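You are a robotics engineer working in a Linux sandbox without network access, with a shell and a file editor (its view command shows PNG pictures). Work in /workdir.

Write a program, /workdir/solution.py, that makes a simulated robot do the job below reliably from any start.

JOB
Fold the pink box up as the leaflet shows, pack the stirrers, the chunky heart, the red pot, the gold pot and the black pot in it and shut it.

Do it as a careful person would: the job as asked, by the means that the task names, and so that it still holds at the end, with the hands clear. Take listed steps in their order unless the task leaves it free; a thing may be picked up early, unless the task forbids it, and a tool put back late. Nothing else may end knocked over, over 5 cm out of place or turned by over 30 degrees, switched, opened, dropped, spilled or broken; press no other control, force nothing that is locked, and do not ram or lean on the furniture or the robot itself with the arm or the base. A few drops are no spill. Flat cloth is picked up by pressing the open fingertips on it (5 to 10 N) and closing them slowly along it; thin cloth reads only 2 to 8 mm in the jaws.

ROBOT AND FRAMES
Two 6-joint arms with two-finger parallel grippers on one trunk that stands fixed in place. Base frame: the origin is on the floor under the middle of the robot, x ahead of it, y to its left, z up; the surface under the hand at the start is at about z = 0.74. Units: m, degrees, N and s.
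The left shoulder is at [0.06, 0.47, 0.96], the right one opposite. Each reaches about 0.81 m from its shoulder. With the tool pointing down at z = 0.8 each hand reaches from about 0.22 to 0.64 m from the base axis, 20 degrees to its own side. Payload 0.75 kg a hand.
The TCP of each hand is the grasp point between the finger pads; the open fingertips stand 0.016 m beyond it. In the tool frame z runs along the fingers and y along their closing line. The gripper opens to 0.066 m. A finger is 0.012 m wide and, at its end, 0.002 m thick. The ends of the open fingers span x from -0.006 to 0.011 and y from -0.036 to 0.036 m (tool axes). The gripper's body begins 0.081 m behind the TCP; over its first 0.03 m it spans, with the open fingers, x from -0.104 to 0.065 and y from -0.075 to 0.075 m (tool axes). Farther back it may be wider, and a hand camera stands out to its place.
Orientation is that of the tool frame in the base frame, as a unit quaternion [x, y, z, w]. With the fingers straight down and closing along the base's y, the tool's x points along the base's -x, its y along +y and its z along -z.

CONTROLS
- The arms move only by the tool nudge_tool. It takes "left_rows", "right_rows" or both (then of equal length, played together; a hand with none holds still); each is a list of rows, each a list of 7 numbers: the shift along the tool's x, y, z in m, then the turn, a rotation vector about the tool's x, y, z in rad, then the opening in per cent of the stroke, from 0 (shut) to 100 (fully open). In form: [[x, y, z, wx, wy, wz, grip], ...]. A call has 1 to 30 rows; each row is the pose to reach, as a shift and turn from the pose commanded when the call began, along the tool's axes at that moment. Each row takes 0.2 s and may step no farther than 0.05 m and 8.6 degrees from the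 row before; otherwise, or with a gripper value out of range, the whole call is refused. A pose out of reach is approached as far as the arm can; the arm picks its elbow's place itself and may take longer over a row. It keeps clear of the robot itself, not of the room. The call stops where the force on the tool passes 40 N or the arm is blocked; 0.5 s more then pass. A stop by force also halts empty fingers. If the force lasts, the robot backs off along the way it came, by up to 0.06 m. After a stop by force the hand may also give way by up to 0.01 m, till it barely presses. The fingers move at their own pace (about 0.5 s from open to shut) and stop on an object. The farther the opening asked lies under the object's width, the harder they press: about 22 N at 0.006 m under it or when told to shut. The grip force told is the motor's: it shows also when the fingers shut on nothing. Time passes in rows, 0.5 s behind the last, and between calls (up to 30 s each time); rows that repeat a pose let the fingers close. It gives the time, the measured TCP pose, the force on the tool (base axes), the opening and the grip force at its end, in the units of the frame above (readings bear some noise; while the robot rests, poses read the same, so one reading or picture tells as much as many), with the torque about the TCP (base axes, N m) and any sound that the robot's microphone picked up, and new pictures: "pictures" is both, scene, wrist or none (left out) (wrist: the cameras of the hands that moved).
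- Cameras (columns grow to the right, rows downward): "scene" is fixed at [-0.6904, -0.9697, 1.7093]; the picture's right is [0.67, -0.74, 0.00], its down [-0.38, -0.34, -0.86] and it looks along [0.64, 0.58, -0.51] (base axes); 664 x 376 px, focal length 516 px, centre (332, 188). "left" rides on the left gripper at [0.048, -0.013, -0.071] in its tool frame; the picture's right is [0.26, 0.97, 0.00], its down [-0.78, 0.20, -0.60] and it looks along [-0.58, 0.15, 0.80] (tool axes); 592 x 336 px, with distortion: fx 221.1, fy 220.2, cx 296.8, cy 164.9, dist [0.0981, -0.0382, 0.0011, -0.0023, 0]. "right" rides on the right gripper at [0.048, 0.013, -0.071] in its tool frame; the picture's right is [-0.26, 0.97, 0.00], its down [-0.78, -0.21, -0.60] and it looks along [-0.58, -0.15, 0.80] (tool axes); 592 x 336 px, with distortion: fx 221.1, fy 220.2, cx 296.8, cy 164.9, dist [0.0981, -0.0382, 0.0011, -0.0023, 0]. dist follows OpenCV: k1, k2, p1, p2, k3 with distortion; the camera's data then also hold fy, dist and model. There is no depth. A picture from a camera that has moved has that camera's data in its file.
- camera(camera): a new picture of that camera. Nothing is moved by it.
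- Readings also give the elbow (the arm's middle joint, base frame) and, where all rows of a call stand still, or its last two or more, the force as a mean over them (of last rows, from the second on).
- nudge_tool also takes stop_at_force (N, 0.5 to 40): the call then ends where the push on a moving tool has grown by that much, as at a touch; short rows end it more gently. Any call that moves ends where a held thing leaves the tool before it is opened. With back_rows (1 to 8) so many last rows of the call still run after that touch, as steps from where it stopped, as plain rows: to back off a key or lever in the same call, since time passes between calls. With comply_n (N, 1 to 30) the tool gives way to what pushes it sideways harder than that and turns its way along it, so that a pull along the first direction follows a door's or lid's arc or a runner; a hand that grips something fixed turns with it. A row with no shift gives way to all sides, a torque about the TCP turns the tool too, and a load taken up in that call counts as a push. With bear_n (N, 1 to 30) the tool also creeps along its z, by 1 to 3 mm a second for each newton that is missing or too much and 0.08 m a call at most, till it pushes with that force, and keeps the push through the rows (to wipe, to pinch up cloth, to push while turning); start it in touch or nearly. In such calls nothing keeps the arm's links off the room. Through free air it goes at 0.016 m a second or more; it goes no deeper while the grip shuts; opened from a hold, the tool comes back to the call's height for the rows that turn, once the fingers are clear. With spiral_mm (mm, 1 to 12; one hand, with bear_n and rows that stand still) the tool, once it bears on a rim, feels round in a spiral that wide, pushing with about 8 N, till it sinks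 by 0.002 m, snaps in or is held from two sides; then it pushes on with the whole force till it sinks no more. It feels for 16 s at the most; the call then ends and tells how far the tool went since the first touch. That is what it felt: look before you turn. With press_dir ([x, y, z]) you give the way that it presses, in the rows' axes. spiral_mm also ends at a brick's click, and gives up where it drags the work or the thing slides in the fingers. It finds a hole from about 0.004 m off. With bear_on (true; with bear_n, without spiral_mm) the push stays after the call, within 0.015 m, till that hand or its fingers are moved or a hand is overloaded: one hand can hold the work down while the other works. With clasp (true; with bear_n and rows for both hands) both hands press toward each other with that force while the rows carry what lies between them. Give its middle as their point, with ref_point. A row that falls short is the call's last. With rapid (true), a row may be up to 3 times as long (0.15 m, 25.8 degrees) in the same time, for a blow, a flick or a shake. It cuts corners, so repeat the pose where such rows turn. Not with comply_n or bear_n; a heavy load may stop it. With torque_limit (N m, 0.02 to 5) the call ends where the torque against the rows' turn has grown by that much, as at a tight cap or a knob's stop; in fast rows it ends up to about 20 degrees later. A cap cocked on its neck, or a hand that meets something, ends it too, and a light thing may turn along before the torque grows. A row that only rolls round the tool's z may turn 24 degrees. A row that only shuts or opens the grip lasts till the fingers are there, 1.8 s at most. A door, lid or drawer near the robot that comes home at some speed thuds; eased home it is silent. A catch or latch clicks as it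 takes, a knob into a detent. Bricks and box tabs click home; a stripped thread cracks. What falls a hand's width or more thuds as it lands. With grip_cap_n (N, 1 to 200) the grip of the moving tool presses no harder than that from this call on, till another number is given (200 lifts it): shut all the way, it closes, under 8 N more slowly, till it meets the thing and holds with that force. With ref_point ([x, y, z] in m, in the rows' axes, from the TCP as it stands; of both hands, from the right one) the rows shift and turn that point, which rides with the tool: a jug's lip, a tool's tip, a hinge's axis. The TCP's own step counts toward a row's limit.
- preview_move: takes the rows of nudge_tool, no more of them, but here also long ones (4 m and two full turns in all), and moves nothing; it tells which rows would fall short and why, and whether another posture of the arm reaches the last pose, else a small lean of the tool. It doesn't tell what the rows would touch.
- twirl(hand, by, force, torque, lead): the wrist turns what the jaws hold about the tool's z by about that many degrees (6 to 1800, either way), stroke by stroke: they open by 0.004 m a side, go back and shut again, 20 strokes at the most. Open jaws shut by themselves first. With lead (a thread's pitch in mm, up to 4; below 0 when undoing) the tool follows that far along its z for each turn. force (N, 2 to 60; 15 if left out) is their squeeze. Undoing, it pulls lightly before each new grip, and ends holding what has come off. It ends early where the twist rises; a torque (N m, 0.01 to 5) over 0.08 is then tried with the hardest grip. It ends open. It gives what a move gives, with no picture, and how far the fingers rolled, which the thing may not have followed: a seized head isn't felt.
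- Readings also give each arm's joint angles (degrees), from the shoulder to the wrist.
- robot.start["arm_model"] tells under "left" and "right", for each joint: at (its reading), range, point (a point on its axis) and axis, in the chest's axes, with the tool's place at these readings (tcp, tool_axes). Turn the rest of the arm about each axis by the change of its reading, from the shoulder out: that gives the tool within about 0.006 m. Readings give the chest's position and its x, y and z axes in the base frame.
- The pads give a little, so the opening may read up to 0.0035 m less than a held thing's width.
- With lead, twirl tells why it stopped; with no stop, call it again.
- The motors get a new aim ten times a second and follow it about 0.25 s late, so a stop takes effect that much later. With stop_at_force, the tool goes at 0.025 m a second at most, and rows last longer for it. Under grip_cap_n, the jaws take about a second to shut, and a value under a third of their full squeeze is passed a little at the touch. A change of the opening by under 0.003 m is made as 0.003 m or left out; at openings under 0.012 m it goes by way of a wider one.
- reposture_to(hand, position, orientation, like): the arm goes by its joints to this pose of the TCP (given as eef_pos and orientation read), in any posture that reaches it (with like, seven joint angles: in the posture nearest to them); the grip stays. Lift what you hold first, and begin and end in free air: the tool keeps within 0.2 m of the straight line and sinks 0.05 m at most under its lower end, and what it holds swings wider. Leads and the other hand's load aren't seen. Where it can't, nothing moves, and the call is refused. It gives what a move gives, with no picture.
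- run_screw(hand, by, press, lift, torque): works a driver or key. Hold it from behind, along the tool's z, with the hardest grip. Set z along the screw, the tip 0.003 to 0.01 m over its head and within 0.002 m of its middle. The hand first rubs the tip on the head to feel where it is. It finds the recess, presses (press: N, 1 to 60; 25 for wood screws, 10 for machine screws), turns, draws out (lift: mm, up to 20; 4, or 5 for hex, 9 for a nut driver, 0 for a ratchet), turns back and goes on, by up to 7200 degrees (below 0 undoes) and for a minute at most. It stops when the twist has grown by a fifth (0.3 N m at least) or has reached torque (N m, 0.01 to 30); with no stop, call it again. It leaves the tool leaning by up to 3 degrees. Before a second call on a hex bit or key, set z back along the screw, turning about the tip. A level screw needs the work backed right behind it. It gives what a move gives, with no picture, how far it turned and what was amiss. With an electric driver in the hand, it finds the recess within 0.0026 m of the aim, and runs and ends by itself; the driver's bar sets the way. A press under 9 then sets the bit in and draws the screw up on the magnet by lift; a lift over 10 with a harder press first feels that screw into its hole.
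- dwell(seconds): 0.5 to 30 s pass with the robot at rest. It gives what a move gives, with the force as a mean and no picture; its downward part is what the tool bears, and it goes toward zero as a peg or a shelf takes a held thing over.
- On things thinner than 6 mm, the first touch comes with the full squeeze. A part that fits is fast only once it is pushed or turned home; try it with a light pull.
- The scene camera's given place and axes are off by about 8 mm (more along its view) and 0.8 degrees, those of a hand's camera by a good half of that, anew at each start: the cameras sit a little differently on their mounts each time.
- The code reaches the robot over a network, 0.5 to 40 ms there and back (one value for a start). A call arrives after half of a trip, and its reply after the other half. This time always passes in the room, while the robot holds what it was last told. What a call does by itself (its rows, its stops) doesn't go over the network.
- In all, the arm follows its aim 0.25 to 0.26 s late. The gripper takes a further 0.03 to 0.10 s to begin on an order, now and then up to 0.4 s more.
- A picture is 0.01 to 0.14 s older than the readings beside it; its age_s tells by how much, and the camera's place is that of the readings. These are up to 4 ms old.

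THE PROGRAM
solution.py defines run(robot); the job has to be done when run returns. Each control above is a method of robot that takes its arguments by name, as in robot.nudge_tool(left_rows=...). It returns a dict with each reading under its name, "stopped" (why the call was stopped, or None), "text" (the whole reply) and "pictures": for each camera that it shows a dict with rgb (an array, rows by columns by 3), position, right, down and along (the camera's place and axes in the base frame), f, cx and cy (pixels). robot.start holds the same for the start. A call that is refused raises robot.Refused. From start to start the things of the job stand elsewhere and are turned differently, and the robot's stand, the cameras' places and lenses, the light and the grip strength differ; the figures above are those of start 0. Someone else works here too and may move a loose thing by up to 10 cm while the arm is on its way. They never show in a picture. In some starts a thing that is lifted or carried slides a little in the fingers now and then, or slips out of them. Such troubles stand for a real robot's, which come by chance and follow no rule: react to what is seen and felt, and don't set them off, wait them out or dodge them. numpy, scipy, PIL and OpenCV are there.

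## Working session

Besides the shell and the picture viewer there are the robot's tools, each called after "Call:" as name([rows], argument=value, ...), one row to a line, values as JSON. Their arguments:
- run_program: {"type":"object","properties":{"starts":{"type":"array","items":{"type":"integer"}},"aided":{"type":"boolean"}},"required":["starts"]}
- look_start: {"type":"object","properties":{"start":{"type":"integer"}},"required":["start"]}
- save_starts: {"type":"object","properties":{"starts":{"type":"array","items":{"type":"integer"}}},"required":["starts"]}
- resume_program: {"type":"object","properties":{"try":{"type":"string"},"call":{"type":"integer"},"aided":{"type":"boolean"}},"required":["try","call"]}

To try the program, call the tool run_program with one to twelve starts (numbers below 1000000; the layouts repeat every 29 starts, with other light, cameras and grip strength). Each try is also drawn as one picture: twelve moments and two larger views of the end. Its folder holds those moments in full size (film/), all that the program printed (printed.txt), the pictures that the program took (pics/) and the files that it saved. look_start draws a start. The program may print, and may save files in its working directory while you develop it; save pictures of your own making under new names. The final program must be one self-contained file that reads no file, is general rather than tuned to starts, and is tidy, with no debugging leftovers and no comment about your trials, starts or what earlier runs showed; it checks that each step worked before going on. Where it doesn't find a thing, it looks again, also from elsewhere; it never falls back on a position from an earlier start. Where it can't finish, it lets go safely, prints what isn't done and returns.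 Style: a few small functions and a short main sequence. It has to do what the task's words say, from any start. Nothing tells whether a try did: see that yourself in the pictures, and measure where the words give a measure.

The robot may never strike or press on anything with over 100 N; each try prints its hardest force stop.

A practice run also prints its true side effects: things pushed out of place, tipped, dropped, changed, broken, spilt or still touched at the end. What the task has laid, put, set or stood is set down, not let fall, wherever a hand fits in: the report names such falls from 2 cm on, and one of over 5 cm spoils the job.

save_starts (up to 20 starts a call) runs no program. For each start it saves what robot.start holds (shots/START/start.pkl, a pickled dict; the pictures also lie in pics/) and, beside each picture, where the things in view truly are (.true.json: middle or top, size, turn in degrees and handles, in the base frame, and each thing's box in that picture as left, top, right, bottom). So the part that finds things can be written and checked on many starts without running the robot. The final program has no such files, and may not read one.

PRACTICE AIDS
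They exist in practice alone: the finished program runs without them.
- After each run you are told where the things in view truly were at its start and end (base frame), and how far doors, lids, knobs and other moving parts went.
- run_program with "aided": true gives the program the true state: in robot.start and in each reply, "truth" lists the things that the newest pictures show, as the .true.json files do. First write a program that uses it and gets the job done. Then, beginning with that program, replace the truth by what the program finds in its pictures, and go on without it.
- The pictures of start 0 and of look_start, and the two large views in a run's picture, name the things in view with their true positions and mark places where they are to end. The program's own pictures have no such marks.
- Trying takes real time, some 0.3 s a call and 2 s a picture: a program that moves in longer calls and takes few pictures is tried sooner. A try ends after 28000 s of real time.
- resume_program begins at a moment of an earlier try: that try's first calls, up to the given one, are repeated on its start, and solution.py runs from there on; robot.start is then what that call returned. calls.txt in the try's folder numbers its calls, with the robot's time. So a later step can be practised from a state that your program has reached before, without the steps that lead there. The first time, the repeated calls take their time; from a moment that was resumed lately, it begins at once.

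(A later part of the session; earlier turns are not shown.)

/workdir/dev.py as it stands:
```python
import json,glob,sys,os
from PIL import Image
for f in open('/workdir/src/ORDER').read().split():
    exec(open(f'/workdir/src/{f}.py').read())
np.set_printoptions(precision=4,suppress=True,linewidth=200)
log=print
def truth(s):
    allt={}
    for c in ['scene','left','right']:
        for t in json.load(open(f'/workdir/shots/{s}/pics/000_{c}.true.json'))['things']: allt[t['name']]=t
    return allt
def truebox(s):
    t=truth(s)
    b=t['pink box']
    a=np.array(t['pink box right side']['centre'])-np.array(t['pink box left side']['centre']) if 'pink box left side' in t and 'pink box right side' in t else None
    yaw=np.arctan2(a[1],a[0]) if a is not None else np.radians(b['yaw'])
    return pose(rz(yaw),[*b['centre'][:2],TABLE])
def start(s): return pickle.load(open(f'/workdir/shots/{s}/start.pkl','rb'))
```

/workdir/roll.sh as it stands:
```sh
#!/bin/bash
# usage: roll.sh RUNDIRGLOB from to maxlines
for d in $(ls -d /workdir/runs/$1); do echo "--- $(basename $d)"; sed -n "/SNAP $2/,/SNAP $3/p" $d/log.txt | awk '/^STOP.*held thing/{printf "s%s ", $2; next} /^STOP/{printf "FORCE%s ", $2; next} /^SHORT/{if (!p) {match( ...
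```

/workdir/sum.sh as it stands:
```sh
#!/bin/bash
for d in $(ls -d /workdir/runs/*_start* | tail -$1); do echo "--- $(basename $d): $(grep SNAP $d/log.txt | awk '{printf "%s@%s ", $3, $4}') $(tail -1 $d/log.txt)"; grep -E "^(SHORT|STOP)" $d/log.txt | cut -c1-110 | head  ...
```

Call:
run_program(starts=[4,5,7,9,10,12,14,15], aided=true)

```text
start 4: the program ran to its end; ended at 183 s after 104 calls; force stops 0; side effects: kit box is still touched; picture: runs/073_start4/film.png
truly, at the start (base frame, m): pink box middle [0.428, -0.074, 0.741], turned -180.0 degrees; stirrers middle [0.353, 0.224, 0.748], turned 93.0 degrees; pink box inside top [0.428, -0.076, 0.743], turned -180.0 degrees; chunky heart middle [0.371, 0.36, 0.749], turned 138.0 degrees; red pot middle [0.527, 0.258, 0.755], turned 6.0 degrees; gold pot middle [0.601, 0.267, 0.755], turned 123.0 degrees; black pot middle [0.541, 0.185, 0.755], turned -5.0 degrees; pink box right front ear middle [0.306, 0.038, 0.741], turned to -0.0 degrees (shut 90.0, open 0.0); pink box right side middle [0.306, -0.075, 0.741], turned to 0.0 degrees (shut 90.0, open 0.0); pink box front wall middle [0.428, 0.038, 0.741], turned to -0.0 degrees (shut 90.0, open 0.0); pink box wall top middle [0.428, 0.067, 0.741], turned to -0.0 degrees (shut 90.0, open 0.0); pink box inner wall middle [0.428, 0.095, 0.741], turned to -0.0 degrees (shut 90.0, open 0.0); pink box right back ear middle [0.306, -0.186, 0.741], turned to 0.0 degrees (shut 90.0, open 0.0); pink box back wall middle [0.428, -0.187, 0.741], turned to -0.0 degrees (shut 90.0, open 0.0); pink box left front ear middle [0.55, 0.038, 0.741], turned to -0.0 degrees (shut 90.0, open 0.0); pink box left side middle [0.55, -0.074, 0.741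], turned to 0.0 degrees (shut 90.0, open 0.0)
truly, at the end (base frame, m): pink box middle [0.458, -0.062, 0.741], turned 180.0 degrees; stirrers middle [0.353, 0.224, 0.748], turned 93.0 degrees; pink box inside top [0.458, -0.064, 0.743], turned 180.0 degrees; chunky heart middle [0.371, 0.36, 0.749], turned 138.0 degrees; red pot middle [0.527, 0.258, 0.755], turned 6.0 degrees; gold pot middle [0.601, 0.267, 0.755], turned 123.0 degrees; black pot middle [0.541, 0.185, 0.755], turned -5.0 degrees; pink box right side middle [0.352, -0.062, 0.765], turned to 68.4 degrees (shut 90.0, open 0.0); pink box right back ear middle [0.352, -0.174, 0.765], turned to 0.1 degrees (shut 90.0, open 0.0); pink box back wall middle [0.458, -0.175, 0.741], turned to 0.1 degrees (shut 90.0, open 0.0); pink box right front ear middle [0.353, 0.051, 0.765], turned to -0.0 degrees (shut 90.0, open 0.0); pink box front wall middle [0.459, 0.05, 0.742], turned to 0.4 degrees (shut 90.0, open 0.0); pink box right lid wing middle [0.345, -0.284, 0.742], turned to 0.1 degrees (shut 90.0, open 0.0); pink box wall top middle [0.459, 0.079, 0.742], turned to -0.0 degrees (shut 90.0, open 0.0); pink box lid middle [0.457, -0.282, 0.742], turned to -0.1 degrees (shut 90.0, open 0.0); pink box left side middle [0.581, -0.063, 0.742], turned to 0.2 degrees (shut 90.0, open 0.0)
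truly, parts that move: pink box right front ear turns from 90 (shut) to 0 (open) degrees: -0 at the start, -0 to -0 on the way, -0 at the end; pink box right side turns from 90 (shut) to 0 (open) degrees: 0 at the start, 0 to 116.7 on the way, 68.4 at the end; pink box front wall turns from 90 (shut) to 0 (open) degrees: -0 at the start, -0 to 0.8 on the way, 0.4 at the end; pink box wall top turns from 90 (shut) to 0 (open) degrees: -0 at the start, -0 to -0 on the way, -0 at the end; pink box inner wall turns from 90 (shut) to 0 (open) degrees: -0 at the start, -0 to -0 on the way, -0 at the end; pink box right back ear turns from 90 (shut) to 0 (open) degrees: 0 at the start, 0 to 0.1 on the way, 0.1 at the end; pink box back wall turns from 90 (shut) to 0 (open) degrees: -0 at the start, -0 to 0.3 on the way, 0.1 at the end; pink box left front ear turns from 90 (shut) to 0 (open) degrees: -0 at the start, -0 to -0 on the way, -0 at the end
^^^^^^
  File "solution.py", line 201, in commands
    raise Trouble(f"the {self.hand} arm does not reach {T[:3, 3].round(3)}")
<run_path>.Trouble: the right arm does not reach [ 0.402 -0.102  0.766]

start 5: the program ran to its end; ended at 158 s after 90 calls; force stops 0; side effects: none; picture: runs/073_start5/film.png
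truly, at the start (base frame, m): pink box middle [0.396, -0.075, 0.741], turned 148.0 degrees; stirrers middle [0.395, 0.352, 0.748], turned -92.0 degrees; pink box inside top [0.395, -0.077, 0.743], turned 148.0 degrees; chunky heart middle [0.443, 0.194, 0.749], turned -50.0 degrees; red pot middle [0.322, 0.194, 0.755], turned 56.0 degrees; gold pot middle [0.28, 0.343, 0.755], turned 98.0 degrees; black pot middle [0.545, 0.132, 0.755], turned -78.0 degrees; pink box right side middle [0.292, -0.011, 0.741], turned to 0.0 degrees (shut 90.0, open 0.0); pink box front wall middle [0.455, 0.021, 0.741], turned to -0.0 degrees (shut 90.0, open 0.0); pink box right front ear middle [0.351, 0.084, 0.741], turned to -0.0 degrees (shut 90.0, open 0.0); pink box wall top middle [0.47, 0.045, 0.741], turned to -0.0 degrees (shut 90.0, open 0.0); pink box back wall middle [0.338, -0.171, 0.741], turned to -0.0 degrees (shut 90.0, open 0.0); pink box right back ear middle [0.234, -0.107, 0.741], turned to 0.0 degrees (shut 90.0, open 0.0); pink box inner wall middle [0.485, 0.069, 0.741], turned to -0.0 degrees (shut 90.0, open 0.0); pink box left side middle [0.5, -0.139, 0.741], turned to 0.0 degrees (shut 90.0, open 0.0); pink box left front ear middle [0.559, -0.043, 0.741], turned to -0.0 degrees (shut 90.0, open 0.0)
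truly, at the end (base frame, m): pink box middle [0.396, -0.075, 0.741], turned 148.0 degrees; stirrers middle [0.395, 0.352, 0.748], turned -92.0 degrees; pink box inside top [0.395, -0.077, 0.743], turned 148.0 degrees; chunky heart middle [0.443, 0.194, 0.749], turned -50.0 degrees; red pot middle [0.322, 0.194, 0.755], turned 56.0 degrees; gold pot middle [0.28, 0.343, 0.755], turned 98.0 degrees; black pot middle [0.545, 0.132, 0.755], turned -78.0 degrees; pink box lid middle [0.282, -0.262, 0.741], turned to 0.0 degrees (shut 90.0, open 0.0); pink box left lid wing middle [0.375, -0.323, 0.741], turned to 0.0 degrees (shut 90.0, open 0.0); pink box lid flap middle [0.228, -0.35, 0.741], turned to 0.0 degrees (shut 90.0, open 0.0); pink box back wall middle [0.338, -0.171, 0.741], turned to -0.0 degrees (shut 90.0, open 0.0); pink box right lid wing middle [0.185, -0.207, 0.741], turned to 0.0 degrees (shut 90.0, open 0.0); pink box left back ear middle [0.442, -0.234, 0.741], turned to 0.0 degrees (shut 90.0, open 0.0); pink box right front ear middle [0.351, 0.084, 0.741], turned to -0.0 degrees (shut 90.0, open 0.0); pink box right back ear middle [0.234, -0.107, 0.741], turned to 0.0 degrees (shut 90.0, open 0.0); pink box inner wall middle [0.485, 0.069, 0.741], turned to -0.0 degrees (shut 90.0, open 0.0)
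truly, parts that move: pink box right side turns from 90 (shut) to 0 (open) degrees: 0 at the start, 0 to 0 on the way, 0 at the end; pink box front wall turns from 90 (shut) to 0 (open) degrees: -0 at the start, -0 to -0 on the way, -0 at the end; pink box right front ear turns from 90 (shut) to 0 (open) degrees: -0 at the start, -0 to -0 on the way, -0 at the end; pink box wall top turns from 90 (shut) to 0 (open) degrees: -0 at the start, -0 to -0 on the way, -0 at the end; pink box back wall turns from 90 (shut) to 0 (open) degrees: -0 at the start, -0 to -0 on the way, -0 at the end; pink box right back ear turns from 90 (shut) to 0 (open) degrees: 0 at the start, 0 to 0 on the way, 0 at the end; pink box inner wall turns from 90 (shut) to 0 (open) degrees: -0 at the start, -0 to -0 on the way, -0 at the end; pink box left side turns from 90 (shut) to 0 (open) degrees: 0 at the start, 0 to 0 on the way, 0 at the end
   box = Box(rig, calibrate(rig))
                   ~~~~~~~~~^^^^^
  File "solution.py", line 696, in calibrate
    raise Trouble("the blank is not found")
<run_path>.Trouble: the blank is not found

start 7: the program ran to its end; ended at 1172 s after 596 calls; force stops 1, the hardest at 40 N; side effects: kit box is still touched; picture: runs/073_start7/film.png
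truly, at the start (base frame, m): pink box middle [0.414, -0.136, 0.741], turned 170.0 degrees; stirrers middle [0.528, 0.24, 0.748], turned -75.0 degrees; pink box inside top [0.414, -0.138, 0.743], turned 170.0 degrees; chunky heart middle [0.631, 0.252, 0.749], turned 89.0 degrees; red pot middle [0.349, 0.149, 0.755], turned 163.0 degrees; gold pot middle [0.499, 0.35, 0.755], turned 85.0 degrees; black pot middle [0.485, 0.124, 0.755], turned 43.0 degrees; pink box right side middle [0.293, -0.116, 0.741], turned to 0.0 degrees (shut 90.0, open 0.0); pink box right front ear middle [0.312, -0.005, 0.741], turned to -0.0 degrees (shut 90.0, open 0.0); pink box front wall middle [0.433, -0.026, 0.741], turned to -0.0 degrees (shut 90.0, open 0.0); pink box wall top middle [0.438, 0.003, 0.741], turned to -0.0 degrees (shut 90.0, open 0.0); pink box right back ear middle [0.275, -0.226, 0.741], turned to 0.0 degrees (shut 90.0, open 0.0); pink box inner wall middle [0.442, 0.031, 0.741], turned to -0.0 degrees (shut 90.0, open 0.0); pink box back wall middle [0.395, -0.247, 0.741], turned to -0.0 degrees (shut 90.0, open 0.0); pink box left side middle [0.534, -0.157, 0.741], turned to 0.0 degrees (shut 90.0, open 0.0); pink box left front ear middle [0.553, -0.046, 0.741], turned to -0.0 degrees (shut 90.0, open 0.0)
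truly, at the end (base frame, m): pink box middle [0.376, -0.053, 0.741], turned -180.0 degrees; stirrers middle [0.528, 0.24, 0.748], turned -75.0 degrees; pink box inside top [0.376, -0.055, 0.743], turned -180.0 degrees; chunky heart middle [0.631, 0.252, 0.749], turned 89.0 degrees; red pot middle [0.349, 0.149, 0.755], turned 163.0 degrees; gold pot middle [0.499, 0.35, 0.755], turned 85.0 degrees; black pot middle [0.485, 0.124, 0.755], turned 43.0 degrees; pink box left side middle [0.473, -0.053, 0.767], turned to 89.6 degrees (shut 90.0, open 0.0); pink box inner wall middle [0.376, 0.026, 0.767], turned to 86.1 degrees (shut 90.0, open 0.0); pink box wall top middle [0.376, 0.03, 0.792], turned to 93.1 degrees (shut 90.0, open 0.0); pink box front wall middle [0.376, 0.034, 0.767], turned to 89.5 degrees (shut 90.0, open 0.0); pink box left back ear middle [0.445, -0.138, 0.767], turned to 86.0 degrees (shut 90.0, open 0.0); pink box back wall middle [0.376, -0.161, 0.757], turned to 36.1 degrees (shut 90.0, open 0.0); pink box right side middle [0.279, -0.054, 0.767], turned to 89.5 degrees (shut 90.0, open 0.0); pink box right back ear middle [0.308, -0.138, 0.767], turned to 87.5 degrees (shut 90.0, open 0.0); pink box right front ear middle [0.308, 0.03, 0.767], turned to 89.6 degrees (shut 90.0, open 0.0)
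truly, parts that move: pink box right side turns from 90 (shut) to 0 (open) degrees: 0 at the start, 0 to 128.6 on the way, 89.5 at the end; pink box right front ear turns from 90 (shut) to 0 (open) degrees: -0 at the start, -0.6 to 147.2 on the way, 89.6 at the end; pink box front wall turns from 90 (shut) to 0 (open) degrees: -0 at the start, -1.1 to 90.9 on the way, 89.5 at the end; pink box wall top turns from 90 (shut) to 0 (open) degrees: -0 at the start, -0.1 to 93.8 on the way, 93.1 at the end; pink box right back ear turns from 90 (shut) to 0 (open) degrees: 0 at the start, -0.5 to 148 on the way, 87.5 at the end; pink box inner wall turns from 90 (shut) to 0 (open) degrees: -0 at the start, -0.9 to 109.4 on the way, 86.1 at the end; pink box back wall turns from 90 (shut) to 0 (open) degrees: -0 at the start, -1.2 to 37 on the way, 36.1 at the end; pink box left side turns from 90 (shut) to 0 (open) degrees: 0 at the start, 0 to 140.3 on the way, 89.6 at the end
))
    ~~~~~~~~^^^^^^^^^^^^^^^^^^^^^^^^^^^^^^^^^^^^^^^^^^^^^^^^^^^^^^^^^^^^^
  File "solution.py", line 724, in look
    raise Trouble("the box is not found")
<run_path>.Trouble: the box is not found

start 9: the program ran to its end; ended at 1046 s after 526 calls; force stops 1, the hardest at 40 N; side effects: kit box lid is still touched; picture: runs/073_start9/film.png
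truly, at the start (base frame, m): pink box middle [0.447, -0.141, 0.741], turned 158.0 degrees; stirrers middle [0.477, 0.207, 0.748], turned 13.0 degrees; pink box inside top [0.446, -0.142, 0.743], turned 158.0 degrees; chunky heart middle [0.331, 0.122, 0.749], turned -47.0 degrees; red pot middle [0.543, 0.114, 0.755], turned 64.0 degrees; gold pot middle [0.345, 0.326, 0.755], turned 81.0 degrees; black pot middle [0.653, 0.201, 0.755], turned -97.0 degrees; pink box right side middle [0.333, -0.094, 0.741], turned to 0.0 degrees (shut 90.0, open 0.0); pink box right front ear middle [0.376, 0.01, 0.741], turned to -0.0 degrees (shut 90.0, open 0.0); pink box right back ear middle [0.291, -0.198, 0.741], turned to 0.0 degrees (shut 90.0, open 0.0); pink box front wall middle [0.489, -0.037, 0.741], turned to -0.0 degrees (shut 90.0, open 0.0); pink box wall top middle [0.5, -0.01, 0.741], turned to -0.0 degrees (shut 90.0, open 0.0); pink box back wall middle [0.404, -0.245, 0.741], turned to -0.0 degrees (shut 90.0, open 0.0); pink box inner wall middle [0.511, 0.016, 0.741], turned to -0.0 degrees (shut 90.0, open 0.0); pink box right lid wing middle [0.259, -0.304, 0.741], turned to 0.0 degrees (shut 90.0, open 0.0); pink box left side middle [0.56, -0.187, 0.741], turned to 0.0 degrees (shut 90.0, open 0.0)
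truly, at the end (base frame, m): pink box middle [0.436, -0.036, 0.742], turned -154.0 degrees; stirrers middle [0.477, 0.207, 0.748], turned 13.0 degrees; pink box inside top [0.437, -0.038, 0.743], turned -154.0 degrees; chunky heart middle [0.331, 0.122, 0.749], turned -47.0 degrees; red pot middle [0.543, 0.114, 0.755], turned 64.0 degrees; gold pot middle [0.345, 0.326, 0.755], turned 81.0 degrees; black pot middle [0.653, 0.201, 0.755], turned -97.0 degrees; pink box right lid wing middle [0.447, -0.278, 0.761], turned to 82.2 degrees (shut 90.0, open 0.0); pink box lid middle [0.531, -0.234, 0.741], turned to 0.0 degrees (shut 90.0, open 0.0); pink box right back ear middle [0.411, -0.142, 0.767], turned to 87.3 degrees (shut 90.0, open 0.0); pink box back wall middle [0.484, -0.137, 0.741], turned to -0.0 degrees (shut 90.0, open 0.0); pink box lid flap middle [0.575, -0.326, 0.742], turned to 0.3 degrees (shut 90.0, open 0.0); pink box left lid wing middle [0.613, -0.198, 0.761], turned to 96.3 degrees (shut 90.0, open 0.0); pink box left back ear middle [0.534, -0.083, 0.767], turned to 85.6 degrees (shut 90.0, open 0.0); pink box right side middle [0.349, -0.078, 0.767], turned to 89.4 degrees (shut 90.0, open 0.0); pink box left side middle [0.523, 0.006, 0.767], turned to 89.5 degrees (shut 90.0, open 0.0)
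truly, parts that move: pink box right side turns from 90 (shut) to 0 (open) degrees: 0 at the start, 0 to 126 on the way, 89.4 at the end; pink box right front ear turns from 90 (shut) to 0 (open) degrees: -0 at the start, -0.1 to 147.4 on the way, 89.6 at the end; pink box right back ear turns from 90 (shut) to 0 (open) degrees: 0 at the start, 0 to 148.4 on the way, 87.3 at the end; pink box front wall turns from 90 (shut) to 0 (open) degrees: -0 at the start, -1.6 to 90.8 on the way, 89.5 at the end; pink box wall top turns from 90 (shut) to 0 (open) degrees: -0 at the start, -0.1 to 92.8 on the way, 92.3 at the end; pink box back wall turns from 90 (shut) to 0 (open) degrees: -0 at the start, -1.1 to 0.4 on the way, -0 at the end; pink box inner wall turns from 90 (shut) to 0 (open) degrees: -0 at the start, -0 to 109.9 on the way, 86.4 at the end; pink box right lid wing turns from 90 (shut) to 0 (open) degrees: 0 at the start, 0 to 155 on the way, 82.2 at the end
^^^^^^
  File "solution.py", line 201, in commands
    raise Trouble(f"the {self.hand} arm does not reach {T[:3, 3].round(3)}")
<run_path>.Trouble: the right arm does not reach [ 0.479 -0.259  0.773]

start 10: the program ran to its end; ended at 1357 s after 665 calls; force stops 0; side effects: none; picture: runs/073_start10/film.png
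truly, at the start (base frame, m): pink box middle [0.427, -0.152, 0.741], turned 175.0 degrees; stirrers middle [0.451, 0.107, 0.748], turned -165.0 degrees; pink box inside top [0.427, -0.153, 0.743], turned 175.0 degrees; chunky heart middle [0.325, 0.323, 0.749], turned 41.0 degrees; red pot middle [0.317, 0.232, 0.755], turned 138.0 degrees; gold pot middle [0.64, 0.243, 0.755], turned 167.0 degrees; black pot middle [0.493, 0.285, 0.755], turned 2.0 degrees; pink box right front ear middle [0.315, -0.029, 0.741], turned to -0.0 degrees (shut 90.0, open 0.0); pink box wall top middle [0.439, -0.011, 0.741], turned to -0.0 degrees (shut 90.0, open 0.0); pink box front wall middle [0.437, -0.04, 0.741], turned to -0.0 degrees (shut 90.0, open 0.0); pink box inner wall middle [0.442, 0.017, 0.741], turned to -0.0 degrees (shut 90.0, open 0.0); pink box right side middle [0.305, -0.141, 0.741], turned to 0.0 degrees (shut 90.0, open 0.0); pink box left front ear middle [0.558, -0.05, 0.741], turned to -0.0 degrees (shut 90.0, open 0.0); pink box right back ear middle [0.296, -0.252, 0.741], turned to 0.0 degrees (shut 90.0, open 0.0); pink box left side middle [0.549, -0.162, 0.741], turned to 0.0 degrees (shut 90.0, open 0.0); pink box back wall middle [0.417, -0.264, 0.741], turned to -0.0 degrees (shut 90.0, open 0.0)
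truly, at the end (base frame, m): pink box back wall middle [0.371, -0.154, 0.767], turned to 87.8 degrees (shut 90.0, open 0.0); pink box lid middle [0.372, -0.073, 0.789], turned to 94.4 degrees (shut 90.0, open 0.0); pink box wall top middle [0.372, 0.017, 0.793], turned to 87.5 degrees (shut 90.0, open 0.0); pink box right lid wing middle [0.28, -0.07, 0.769], turned to 90.0 degrees (shut 90.0, open 0.0); pink box right side middle [0.275, -0.066, 0.767], turned to 89.6 degrees (shut 90.0, open 0.0); pink box front wall middle [0.372, 0.02, 0.767], turned to 89.4 degrees (shut 90.0, open 0.0); pink box inner wall middle [0.372, 0.013, 0.768], turned to 91.7 degrees (shut 90.0, open 0.0); pink box left side middle [0.468, -0.067, 0.767], turned to 89.6 degrees (shut 90.0, open 0.0)
truly, parts that move: pink box right front ear turns from 90 (shut) to 0 (open) degrees: -0 at the start, -0.4 to 147.9 on the way, 89.6 at the end; pink box wall top turns from 90 (shut) to 0 (open) degrees: -0 at the start, -0.1 to 89.1 on the way, 87.5 at the end; pink box front wall turns from 90 (shut) to 0 (open) degrees: -0 at the start, -1 to 94.1 on the way, 89.4 at the end; pink box inner wall turns from 90 (shut) to 0 (open) degrees: -0 at the start, -1.4 to 122.2 on the way, 91.7 at the end; pink box right side turns from 90 (shut) to 0 (open) degrees: 0 at the start, 0 to 133.1 on the way, 89.6 at the end; pink box left front ear turns from 90 (shut) to 0 (open) degrees: -0 at the start, -8.4 to 145.4 on the way, 89.6 at the end; pink box right back ear turns from 90 (shut) to 0 (open) degrees: 0 at the start, 0 to 147.9 on the way, 89.8 at the end; pink box left side turns from 90 (shut) to 0 (open) degrees: 0 at the start, 0 to 138.6 on the way, 89.6 at the end
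ended

start 12: the program ran to its end; ended at 1077 s after 544 calls; force stops 0; side effects: kit box is still touched; picture: runs/073_start12/film.png
truly, at the start (base frame, m): pink box middle [0.416, -0.146, 0.741], turned -162.0 degrees; stirrers middle [0.558, 0.147, 0.748], turned -102.0 degrees; pink box inside top [0.416, -0.148, 0.743], turned -162.0 degrees; chunky heart middle [0.297, 0.311, 0.749], turned 22.0 degrees; red pot middle [0.332, 0.107, 0.755], turned -100.0 degrees; gold pot middle [0.457, 0.299, 0.755], turned -162.0 degrees; black pot middle [0.416, 0.12, 0.755], turned -158.0 degrees; pink box front wall middle [0.381, -0.039, 0.741], turned to -0.0 degrees (shut 90.0, open 0.0); pink box wall top middle [0.372, -0.012, 0.741], turned to -0.0 degrees (shut 90.0, open 0.0); pink box right front ear middle [0.265, -0.077, 0.741], turned to -0.0 degrees (shut 90.0, open 0.0); pink box inner wall middle [0.363, 0.015, 0.741], turned to -0.0 degrees (shut 90.0, open 0.0); pink box right side middle [0.3, -0.184, 0.741], turned to 0.0 degrees (shut 90.0, open 0.0); pink box left front ear middle [0.497, -0.001, 0.741], turned to -0.0 degrees (shut 90.0, open 0.0); pink box left side middle [0.532, -0.108, 0.741], turned to 0.0 degrees (shut 90.0, open 0.0); pink box back wall middle [0.45, -0.253, 0.741], turned to -0.0 degrees (shut 90.0, open 0.0); pink box right back ear middle [0.334, -0.29, 0.741], turned to 0.0 degrees (shut 90.0, open 0.0)
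truly, at the end (base frame, m): pink box middle [0.377, -0.057, 0.741], turned 180.0 degrees; stirrers middle [0.558, 0.147, 0.748], turned -102.0 degrees; pink box inside top [0.377, -0.058, 0.743], turned 180.0 degrees; chunky heart middle [0.297, 0.311, 0.749], turned 22.0 degrees; red pot middle [0.332, 0.107, 0.755], turned -100.0 degrees; black pot middle [0.416, 0.12, 0.755], turned -158.0 degrees; pink box left side middle [0.474, -0.057, 0.767], turned to 89.3 degrees (shut 90.0, open 0.0); pink box inner wall middle [0.378, 0.023, 0.767], turned to 88.1 degrees (shut 90.0, open 0.0); pink box wall top middle [0.378, 0.027, 0.792], turned to 91.1 degrees (shut 90.0, open 0.0); pink box front wall middle [0.378, 0.03, 0.767], turned to 89.4 degrees (shut 90.0, open 0.0); pink box left back ear middle [0.445, -0.142, 0.767], turned to 86.1 degrees (shut 90.0, open 0.0); pink box back wall middle [0.377, -0.164, 0.757], turned to 36.4 degrees (shut 90.0, open 0.0); pink box right side middle [0.281, -0.056, 0.767], turned to 89.3 degrees (shut 90.0, open 0.0); pink box right back ear middle [0.309, -0.141, 0.767], turned to 87.3 degrees (shut 90.0, open 0.0); pink box right front ear middle [0.31, 0.027, 0.767], turned to 89.6 degrees (shut 90.0, open 0.0); pink box right lid wing middle [0.284, -0.242, 0.837], turned to 90.0 degrees (shut 90.0, open 0.0)
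truly, parts that move: pink box front wall turns from 90 (shut) to 0 (open) degrees: -0 at the start, -1.6 to 90.9 on the way, 89.4 at the end; pink box wall top turns from 90 (shut) to 0 (open) degrees: -0 at the start, -0.1 to 91.7 on the way, 91.1 at the end; pink box right front ear turns from 90 (shut) to 0 (open) degrees: -0 at the start, -0.4 to 147.9 on the way, 89.6 at the end; pink box inner wall turns from 90 (shut) to 0 (open) degrees: -0 at the start, -0.9 to 110.1 on the way, 88.1 at the end; pink box right side turns from 90 (shut) to 0 (open) degrees: 0 at the start, 0 to 130.2 on the way, 89.3 at the end; pink box left front ear turns from 90 (shut) to 0 (open) degrees: -0 at the start, -11.4 to 146.3 on the way, 89.6 at the end; pink box left side turns from 90 (shut) to 0 (open) degrees: 0 at the start, 0 to 140.1 on the way, 89.3 at the end; pink box back wall turns from 90 (shut) to 0 (open) degrees: -0 at the start, -0.8 to 37.5 on the way, 36.4 at the end
))
    ~~~~~~~~^^^^^^^^^^^^^^^^^^^^^^^^^^^^^^^^^^^^^^^^^^^^^^^^^^^^^^^^^^^^^
  File "solution.py", line 724, in look
    raise Trouble("the box is not found")
<run_path>.Trouble: the box is not found

start 14: the program ran to its end; ended at 1411 s after 701 calls; force stops 2, the hardest at 40 N; side effects: none; picture: runs/073_start14/film.png
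truly, at the start (base frame, m): pink box middle [0.429, -0.071, 0.741], turned -176.0 degrees; stirrers middle [0.536, 0.284, 0.748], turned -153.0 degrees; pink box inside top [0.43, -0.073, 0.743], turned -176.0 degrees; chunky heart middle [0.334, 0.336, 0.749], turned 42.0 degrees; red pot middle [0.452, 0.183, 0.755], turned 75.0 degrees; gold pot middle [0.299, 0.249, 0.755], turned 72.0 degrees; black pot middle [0.522, 0.186, 0.755], turned -121.0 degrees; pink box right side middle [0.308, -0.081, 0.741], turned to 0.0 degrees (shut 90.0, open 0.0); pink box right front ear middle [0.299, 0.031, 0.741], turned to -0.0 degrees (shut 90.0, open 0.0); pink box front wall middle [0.421, 0.041, 0.741], turned to -0.0 degrees (shut 90.0, open 0.0); pink box right back ear middle [0.316, -0.192, 0.741], turned to 0.0 degrees (shut 90.0, open 0.0); pink box wall top middle [0.418, 0.069, 0.741], turned to -0.0 degrees (shut 90.0, open 0.0); pink box inner wall middle [0.416, 0.098, 0.741], turned to -0.0 degrees (shut 90.0, open 0.0); pink box back wall middle [0.438, -0.183, 0.741], turned to -0.0 degrees (shut 90.0, open 0.0); pink box left side middle [0.551, -0.062, 0.741], turned to 0.0 degrees (shut 90.0, open 0.0); pink box left front ear middle [0.542, 0.05, 0.741], turned to -0.0 degrees (shut 90.0, open 0.0)
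truly, at the end (base frame, m): pink box back wall middle [0.371, -0.149, 0.767], turned to 87.7 degrees (shut 90.0, open 0.0); pink box wall top middle [0.368, 0.022, 0.793], turned to 89.5 degrees (shut 90.0, open 0.0); pink box lid middle [0.369, -0.068, 0.789], turned to 94.6 degrees (shut 90.0, open 0.0); pink box right lid wing middle [0.277, -0.067, 0.769], turned to 90.1 degrees (shut 90.0, open 0.0); pink box front wall middle [0.368, 0.026, 0.767], turned to 89.5 degrees (shut 90.0, open 0.0); pink box right side middle [0.273, -0.063, 0.767], turned to 89.7 degrees (shut 90.0, open 0.0); pink box inner wall middle [0.368, 0.019, 0.767], turned to 90.1 degrees (shut 90.0, open 0.0); pink box left side middle [0.466, -0.059, 0.767], turned to 89.7 degrees (shut 90.0, open 0.0)
truly, parts that move: pink box right side turns from 90 (shut) to 0 (open) degrees: 0 at the start, 0 to 123.4 on the way, 89.7 at the end; pink box right front ear turns from 90 (shut) to 0 (open) degrees: -0 at the start, -0.9 to 147.4 on the way, 89.6 at the end; pink box front wall turns from 90 (shut) to 0 (open) degrees: -0 at the start, -2.6 to 90.8 on the way, 89.5 at the end; pink box right back ear turns from 90 (shut) to 0 (open) degrees: 0 at the start, 0 to 148.3 on the way, 89.5 at the end; pink box wall top turns from 90 (shut) to 0 (open) degrees: -0 at the start, -0.1 to 92.5 on the way, 89.5 at the end; pink box inner wall turns from 90 (shut) to 0 (open) degrees: -0 at the start, -0.8 to 109.8 on the way, 90.1 at the end; pink box back wall turns from 90 (shut) to 0 (open) degrees: -0 at the start, -1.5 to 90.5 on the way, 87.7 at the end; pink box left side turns from 90 (shut) to 0 (open) degrees: 0 at the start, 0 to 140.5 on the way, 89.7 at the end
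ended

start 15: the program ran to its end; ended at 1077 s after 530 calls; force stops 0; side effects: none; picture: runs/073_start15/film.png
truly, at the start (base frame, m): pink box middle [0.293, -0.137, 0.741], turned 152.0 degrees; stirrers middle [0.445, 0.111, 0.748], turned 39.0 degrees; pink box inside top [0.292, -0.138, 0.743], turned 152.0 degrees; black pot middle [0.445, 0.3, 0.755], turned -108.0 degrees; pink box front wall middle [0.345, -0.037, 0.741], turned to -0.0 degrees (shut 90.0, open 0.0); pink box wall top middle [0.359, -0.012, 0.741], turned to -0.0 degrees (shut 90.0, open 0.0); pink box inner wall middle [0.372, 0.013, 0.741], turned to -0.0 degrees (shut 90.0, open 0.0); pink box left front ear middle [0.453, -0.094, 0.741], turned to -0.0 degrees (shut 90.0, open 0.0); pink box right front ear middle [0.238, 0.02, 0.741], turned to -0.0 degrees (shut 90.0, open 0.0); pink box left side middle [0.401, -0.194, 0.741], turned to 0.0 degrees (shut 90.0, open 0.0); box leaflet middle [0.615, -0.063, 0.873], turned -90.0 degrees; pink box back wall middle [0.24, -0.236, 0.741], turned to -0.0 degrees (shut 90.0, open 0.0); pink box left back ear middle [0.348, -0.292, 0.741], turned to 0.0 degrees (shut 90.0, open 0.0); pink box lid middle [0.19, -0.33, 0.741], turned to -0.0 degrees (shut 90.0, open 0.0); pink box left lid wing middle [0.287, -0.386, 0.741], turned to 0.0 degrees (shut 90.0, open 0.0)
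truly, at the end (base frame, m): pink box middle [0.375, -0.018, 0.741], turned -180.0 degrees; stirrers middle [0.445, 0.113, 0.748], turned 38.0 degrees; pink box inside top [0.375, -0.02, 0.743], turned -180.0 degrees; chunky heart middle [0.289, 0.336, 0.749], turned 176.0 degrees; red pot middle [0.284, 0.165, 0.755], turned 173.0 degrees; gold pot middle [0.333, 0.244, 0.755], turned 142.0 degrees; black pot middle [0.445, 0.3, 0.755], turned -108.0 degrees; pink box wall top middle [0.374, 0.065, 0.792], turned to 92.2 degrees (shut 90.0, open 0.0); pink box right front ear middle [0.307, 0.065, 0.767], turned to 89.6 degrees (shut 90.0, open 0.0); pink box right lid wing middle [0.283, -0.223, 0.813], turned to 87.9 degrees (shut 90.0, open 0.0); pink box front wall middle [0.374, 0.069, 0.767], turned to 89.4 degrees (shut 90.0, open 0.0); pink box inner wall middle [0.374, 0.061, 0.767], turned to 87.0 degrees (shut 90.0, open 0.0); pink box right back ear middle [0.307, -0.103, 0.767], turned to 87.3 degrees (shut 90.0, open 0.0); pink box right side middle [0.278, -0.019, 0.767], turned to 89.4 degrees (shut 90.0, open 0.0); pink box lid middle [0.376, -0.227, 0.794], turned to -1.7 degrees (shut 90.0, open 0.0); pink box back wall middle [0.376, -0.128, 0.752], turned to 24.2 degrees (shut 90.0, open 0.0)
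truly, parts that move: pink box front wall turns from 90 (shut) to 0 (open) degrees: -0 at the start, -1.6 to 90.7 on the way, 89.4 at the end; pink box wall top turns from 90 (shut) to 0 (open) degrees: -0 at the start, -0.1 to 92.8 on the way, 92.2 at the end; pink box inner wall turns from 90 (shut) to 0 (open) degrees: -0 at the start, -0.8 to 109.8 on the way, 87 at the end; pink box left front ear turns from 90 (shut) to 0 (open) degrees: -0 at the start, -14.4 to 147.4 on the way, 89.6 at the end; pink box right front ear turns from 90 (shut) to 0 (open) degrees: -0 at the start, -1.4 to 147.7 on the way, 89.6 at the end; pink box left side turns from 90 (shut) to 0 (open) degrees: 0 at the start, 0 to 141.4 on the way, 89.4 at the end; pink box back wall turns from 90 (shut) to 0 (open) degrees: -0 at the start, -1.4 to 25 on the way, 24.2 at the end; pink box left back ear turns from 90 (shut) to 0 (open) degrees: 0 at the start, -14.4 to 148.5 on the way, 87.5 at the end
))
    ~~~~~~~~^^^^^^^^^^^^^^^^^^^^^^^^^^^^^^^^^^^^^^^^^^^^^^^^^^^^^^^^^^^^^
  File "solution.py", line 724, in look
    raise Trouble("the box is not found")
<run_path>.Trouble: the box is not found
```

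```bash
cd /workdir; ./sum.sh 8 2 | cut -c1-200; echo; cat runs/073_start5/log.txt | head -40 | cut -c1-100 | awk '{printf "%s | ", $0}' | cut -c1-1200; echo; ./roll.sh 073_start4 raise_sides fold_ears 20
```

```text
--- 073_start10: raise_sides@28 fold_ears@156 raise_front@220 roll_inner@255 crease_lid@314 raise_back@491 pack@512 shut@630 end@665  real 745 cpu 76
STOP 287 stopped in row 6 (left hand): the held thing left the tool; the commanded pose is now the 
SHORT 379 ["right hand out of reach, approached as far as the arm can: row 1 (row 1: the arm would meet the ro
--- 073_start12: raise_sides@28 fold_ears@165 raise_front@228 roll_inner@263 crease_lid@322 raise_back@499  real 657 cpu 56
STOP 294 stopped in row 5 (left hand): the held thing left the tool; the commanded pose is now the 
SHORT 515 ['left hand out of reach, approached as far as the arm can: row 2 (row 2: the arm would meet the oth
<run_path>.Trouble: the box is not found
--- 073_start14: raise_sides@28 fold_ears@170 raise_front@233 roll_inner@268 crease_lid@323 raise_back@539 pack@558 shut@666 end@701  real 761 cpu 76
STOP 58 stopped in row 3 (right hand): the held thing left the tool; the commanded pose is now the
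STOP 59 stopped (right hand): the held thing left the tool; the commanded pose is now the measured
--- 073_start15: raise_sides@30 fold_ears@173 raise_front@236 roll_inner@271 crease_lid@328 raise_back@494  real 610 cpu 54
SHORT 27 ["right hand out of reach, approached as far as the arm can: row 8 (row 8: the arm would meet the rob
STOP 86 stopped in row 1 (right hand): the held thing left the tool; the commanded pose is now the
<run_path>.Trouble: the box is not found
--- 073_start4: raise_sides@28  real 99 cpu 10
<run_path>.Trouble: the right arm does not reach [ 0.402 -0.102  0.766]
--- 073_start5:  real 86 cpu 22
<run_path>.Trouble: the blank is not found
--- 073_start7: raise_sides@28 fold_ears@189 raise_front@252 roll_inner@287 crease_lid@342 raise_back@551  real 652 cpu 58
SHORT 411 ["right hand out of reach, approached as far as the arm can: row 1 (row 1: the arm would meet the ro
STOP 471 stopped in row 22 (right hand): the force on the tool passed its limit at 40 N (the readin
<run_path>.Trouble: the box is not found
--- 073_start9: raise_sides@28 fold_ears@189 raise_front@252 roll_inner@287 crease_lid@342  real 614 cpu 39
STOP 468 stopped (right hand): the force on the tool passed its limit at 40 N (the readings are fro
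<run_path>.Trouble: the right arm does not reach [ 0.479 -0.259  0.773]

sight right 97 0.88 0.11 | sight right 97 0.69 0.15 | sight right 97 0.8 0.22 | sight right 97 0.67 0.28 | sight right 97 0.63 0.37 | sight left 97 0.88 0.36 | sight left 97 0.66 0.36 | sight left 97 0.69 0.38 | sight left 97 0.69 0.4 | sight left 97 0.76 0.41 | sight right 98 0.79 1.05 | sight right 98 0.88 0.12 | sight right 98 0.7 0.18 | sight right 98 0.82 0.32 | sight right 98 0.67 0.32 | sight right 98 0.63 0.42 | sight left 98 0.87 0.44 | sight left 98 0.66 0.44 | sight left 98 0.7 0.43 | sight left 98 0.68 0.45 | sight left 98 0.75 0.87 | sight right 98 0.78 1.24 | sight right 98 0.88 0.08 | sight right 98 0.72 0.27 | sight right 98 0.82 0.3 | sight right 98 0.7 0.42 | sight right 98 0.65 0.64 | sight left 98 0.88 0.71 | sight left 98 0.66 0.72 | sight left 98 0.68 0.69 | sight left 98 0.66 0.71 | sight left 98 0.75 0.7 | sight right 98 0.78 1.34 | Traceback (most recent call last): |   File "solution.py", line 1403, in run |     box = Box(rig, calibrate(rig)) |                    ~~~~~~~~~^^^^^ |   File "solution.py", line 696, in calibrate |     raise Trouble("the blank is not found") | <run_path>.Trouble: the blank is not found | 

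--- 073_start4
== SNAP raise_sides 28
[30] #0r 0.83 [433 -78 179] [5 -4 -1] RS:1/0
[35] seat floor 2.6 gap 58.9/59.3 5.6 
[41] stroke 44 0.0 RS=17 
[46] #1r 0.83 [437 -77 179] [5 -4 -1] RS:17/17
[51] seat floor 2.9 gap 56.7/58.0 0.0 
[58] stroke 44 6.2 RS=63 
[63] #2r 0.84 [445 -74 179] [5 -4 -1] RS:34/34
[68] seat floor 2.5 gap 49.1/51.6 0.0 
[70] stroke 12 0.1 RS=72 
[75] #3r 0.84 [452 -73 179] [5 -4 -1] RS:37/37
[80] seat floor 2.8 gap 47.3/49.8 0.1 
[82] stroke 12 0.1 RS=76 
[87] #4r 0.84 [457 -71 179] [5 -5 -1] RS:40/40
[92] seat floor 2.7 gap 55.6/58.0 0.1 
[94] over 119 0.0 RS=117 
[99] #5r 0.86 [462 -67 179] [5 -5 -1] RS:68/68
[104] seat floor 3.1 gap 55.9/58.0 0.1 
state in zip(leans, gaps)], gap=gaps - 0.0015, speed=0.005, grip_cap_n=14)
 ~~~~~~^^^^^^^^^^^^^^^^^^^^^^^^^^^^^^^^^^^^^^^^^^^^^^^^^^^^^^^^^^^^^^^^^^^^^^^^^^^^^^^^^^^^^^^^^^^^^^^^^^^^^^^^^^^^^^^^^^^
```

```bash
cd /workdir && for s in 7 12 15; do ./roll.sh 073_start$s raise_back pack 14; done; ./roll.sh 073_start9 crease_lid raise_back 60 | grep -B16 Traceback
```

```text
--- 073_start7
== SNAP raise_back 551
[553] #49r 0.84 [373 -71 181] [-4 2 0] 
[563] back held RLW=91 
SHORT567(can: row 2 (row 2: the arm would meet the other arm) [576] #50l 0.42 [372 -71 179] [-4 -17 -1] RLW:96/90 BW:0/36
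SHORT577(can: row 1 (row 1: the arm would meet the other arm) [580] #51l 0.43 [372 -71 179] [-4 -18 -1] RLW:96/90 BW:0/36
SHORT581(can: row 1 (row 1: the arm would meet the other arm) [584] #52l 0.42 [372 -71 179] [-4 -18 -1] RLW:96/90 BW:0/36
SHORT585(can: row 1 (row 1: the arm would meet the other arm) [588] #53l 0.42 [372 -71 179] [-4 -18 -1] RLW:96/90 BW:0/36
SHORT589(can: row 1 (row 1: the arm would meet the other arm) [592] #54l 0.43 [372 -71 180] [-4 -18 -1] RLW:96/90 BW:0/36
SHORT593(can: row 1 (row 1: the arm would meet the other arm) [596] #55l 0.42 [372 -71 179] [-4 -18 -1] RLW:96/90 BW:0/36
Traceback (most recent call last):
 File "solution.py", line 1407, in run
 step(rig, box)
 ~~~~^^^^^^^^^^
 File "solution.py", line 1055, in raise_back
--- 073_start12
== SNAP raise_back 499
[501] #45r 0.78 [375 -72 180] [-3 3 0] 
[511] back held RLW=91 
SHORT515(can: row 2 (row 2: the arm would meet the other arm) [524] #46l 0.50 [375 -72 179] [-2 -15 -1] RLW:97/90 BW:20/36
SHORT525(can: row 1 (row 1: the arm would meet the other arm) [528] #47l 0.51 [375 -72 179] [-2 -15 -1] RLW:97/90 BW:20/36
SHORT529(can: row 1 (row 1: the arm would meet the other arm) [532] #48l 0.50 [375 -72 179] [-2 -15 -1] RLW:97/90 BW:20/36
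SHORT533(can: row 1 (row 1: the arm would meet the other arm) [536] #49l 0.48 [375 -72 179] [-2 -15 -1] RLW:97/90 BW:20/36
SHORT537(can: row 1 (row 1: the arm would meet the other arm) [540] #50l 0.49 [375 -72 179] [-2 -15 -1] RLW:97/90 BW:20/36
SHORT541(can: row 1 (row 1: the arm would meet the other arm) [544] #51l 0.49 [375 -72 179] [-2 -15 -1] RLW:97/90 BW:20/36
Traceback (most recent call last):
 File "solution.py", line 1407, in run
 step(rig, box)
 ~~~~^^^^^^^^^^
 File "solution.py", line 1055, in raise_back
--- 073_start15
== SNAP raise_back 494
[496] #44r 0.85 [378 -70 181] [-1 -1 0] 
SHORT505(can: row 6 (row 6: the arm would meet the other arm) [509] back held L=6 
SHORT513(can: row 2 (row 2: the arm would meet the other arm) [520] #45l 0.33 [374 -76 181] [-1 -58 1] BW:36/25
[522] #46l 0.35 [373 -75 181] [-2 -57 1] BW:36/25
[524] #47l 0.60 [379 -22 180] [4 -4 0] BW:8/24
[526] #48l 0.57 [380 -23 180] [5 -5 0] RS:82/89 BW:36/24
[528] #49l 0.71 [379 -20 180] [4 -2 0] BW:21/24
[530] #50l 0.56 [379 -22 180] [4 -4 0] RS:82/89 BW:36/24
Traceback (most recent call last):
 File "solution.py", line 1407, in run
 step(rig, box)
 ~~~~^^^^^^^^^^
 File "solution.py", line 1055, in raise_back
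```

```bash
cd /workdir; cat v2/dev.py | cut -c1-220 | head -70
```

```text
import json,glob,sys,os,time,pickle
from PIL import Image
def load(names):
    for f in names.split(): exec(compile(open(f'/workdir/v2/{f}.py').read(),f,'exec'),globals())
load('base cam arm model')
np.set_printoptions(precision=4,suppress=True,linewidth=200)
log=print
def shots(run): return pickle.load(open(glob.glob(f'/workdir/runs/{run}_start*/shots.pkl')[0],'rb'))
def angles_of(s): return {k:v['now'] for k,v in s['truth'].items() if 'now' in v}
log=print; tru=note=noted=lambda *a,**k:None; load('hands track calib box fold things pack shut')
class FakeArm:
    def __init__(s,shot):
        tool,s.gap=shot['tools'][shot['hand']=='right']; s.mount=inv(tool)@shot['cam']; s.error=np.zeros(15); s.q=None
def view_of(s):
    v=View(s['pic'],None if s['hand']=='scene' else FakeArm(s)); v.camera=lambda: s['cam']; return v
def draw(v,T,angles,fit=None,k=1.5):
    Ts=frames(angles); o,p,al,ac,cut=visible_edges(Ts,T[:3,3],1/v.pic['f']); P=placed(Ts[o],p); ok=v.shows(T,P)
    im=cv2.resize(v.pic['rgb'],None,fx=k,fy=k,interpolation=cv2.INTER_CUBIC)
    for a in v.pixels(T,P[ok]): cv2.circle(im,tuple(((a+.5)*k-.5).round().astype(int)),1,(0,0,255),-1)
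    if fit:
        for a,c in zip(fit.match.found,fit.close): cv2.circle(im,tuple(((a+.5)*k-.5).round().astype(int)),1,(0,255,0) if c else (255,255,0),-1)
    return im[::-1,::-1] if v.arm else im
def save(ims,cols=2):
    h,w=max(i.shape[0] for i in ims),max(i.shape[1] for i in ims); M=np.zeros((h*((len(ims)+cols-1)//cols),w*min(cols,len(ims)),3),np.uint8)
    for i,im in enumerate(ims): M[h*(i//cols):h*(i//cols)+im.shape[0],w*(i%cols):w*(i%cols)+im.shape[1]]=im
    Image.fromarray(M).save('/workdir/tmp/m.png')
def truth(s):
    allt={}
    for c in ['scene','left','right']:
        for t in json.load(open(f'/workdir/shots/{s}/pics/000_{c}.true.json'))['things']: allt[t['name']]=t
    return allt
def truebox(s):
    t=truth(s); b=t['pink box']
    a=np.array(t['pink box right side']['centre'])-np.array(t['pink box left side']['centre']) if 'pink box left side' in t and 'pink box right side' in t else None
    return flat(*b['centre'][:2],np.arctan2(a[1],a[0]) if a is not None else np.radians(b['yaw']))
def start(s): return pickle.load(open(f'/workdir/shots/{s}/start.pkl','rb'))
def err(A,B): return ((planar(A)-planar(B))*[1e3,1e3,57.3]).round().astype(int)
def balls(hand,T,gap=0.0):
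    b=[(0.004,s*(gap/2+0.002+0.2*d),0.016-d,0.005+0.22*d) for s in(-1,1) for d in np.arange(0,0.09,0.015)]
    b+=[(0,y,-0.1,0.022) for y in np.linspace(-0.055,0.055,6)]+[(x,y,-0.1,0.024) for x in(-0.04,-0.08) for y in (-0.012,0.012)]+[(0.05,0,-0.085,0.025)]
    b+=[(0,0,z,0.035) for z in(-0.13,-0.16,-0.2)]
    b=np.array(b); P=np.c_[apply(T,b[:,:3]),b[:,3]]
    q=ik(hand,T)
    if q is None: return None
    e=shoulder(hand)+rz(SIGN[hand]*q[0])@ry(q[1]+UPPER_LEAN)[:,2]*UPPER; w=T[:3,3]-HAND*T[:3,2]
    return np.r_[P,[[*(w+(e-w)*t),0.035] for t in np.linspace(0,1,10)]]
def clear(TL,TR,gl=0.0,gr=0.0):
    a,b=balls('left',TL,gl),balls('right',TR,gr)
    if a is None or b is None: return np.nan
    return round(1e3*(np.linalg.norm(a[:,None,:3]-b[None,:,:3],axis=2)-a[:,None,3]-b[None,:,3]).min())
def Q(hand,T):
    q=ik(hand,T); return None if q is None else np.degrees(q).round()
def hist(run): return pickle.load(open(glob.glob(f'/workdir/runs/{run}_start*/hist.pkl')[0],'rb'))
def state(run,name):
    sys.modules['<run_path>']=sys.modules['__main__']
    return pickle.load(open(glob.glob(f'/workdir/runs/{run}_start*/state_{name}.pkl')[0],'rb'))
def trace(run,name,a,b,hand,names=(),off=0):
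    n,rig,box,_=state(run,name); arm=rig.arms[hand=='right']
    for k,c,r in hist(run):
        if a<=k<=b and hand+'_orientation' in r:
            arm.note(r); t={x['name'].replace('pink box ',''):x for x in r.get('truth') or []}; B=t.get('pink box')
            print(k,c[:5],(tip_of(arm,box.place,off*arm.gap/2)*1e3).round(1),round(arm.gap*1e3,1),arm.squeeze,arm.force,B and (round(B['centre'][0]*1e3),round(B['centre'][1]*1e3),B['yaw'],B['tilt']),[round(t[x]['now']) f
def hist(run):
    run=str(run); return pickle.load(open(glob.glob(f'/workdir/runs/{run.replace("s","_start") if "s" in run else run+"_start*"}/hist.pkl')[0],'rb'))
def rdir(run): return glob.glob(f'/workdir/runs/{run.replace("s","_start") if "s" in run else run+"_start*"}')[0]
def shots(run): return pickle.load(open(rdir(run)+'/shots.pkl','rb'))
def state(run,name):
    sys.modules['<run_path>']=sys.modules['__main__']
    return pickle.load(open(rdir(run)+f'/state_{name}.pkl','rb'))
```

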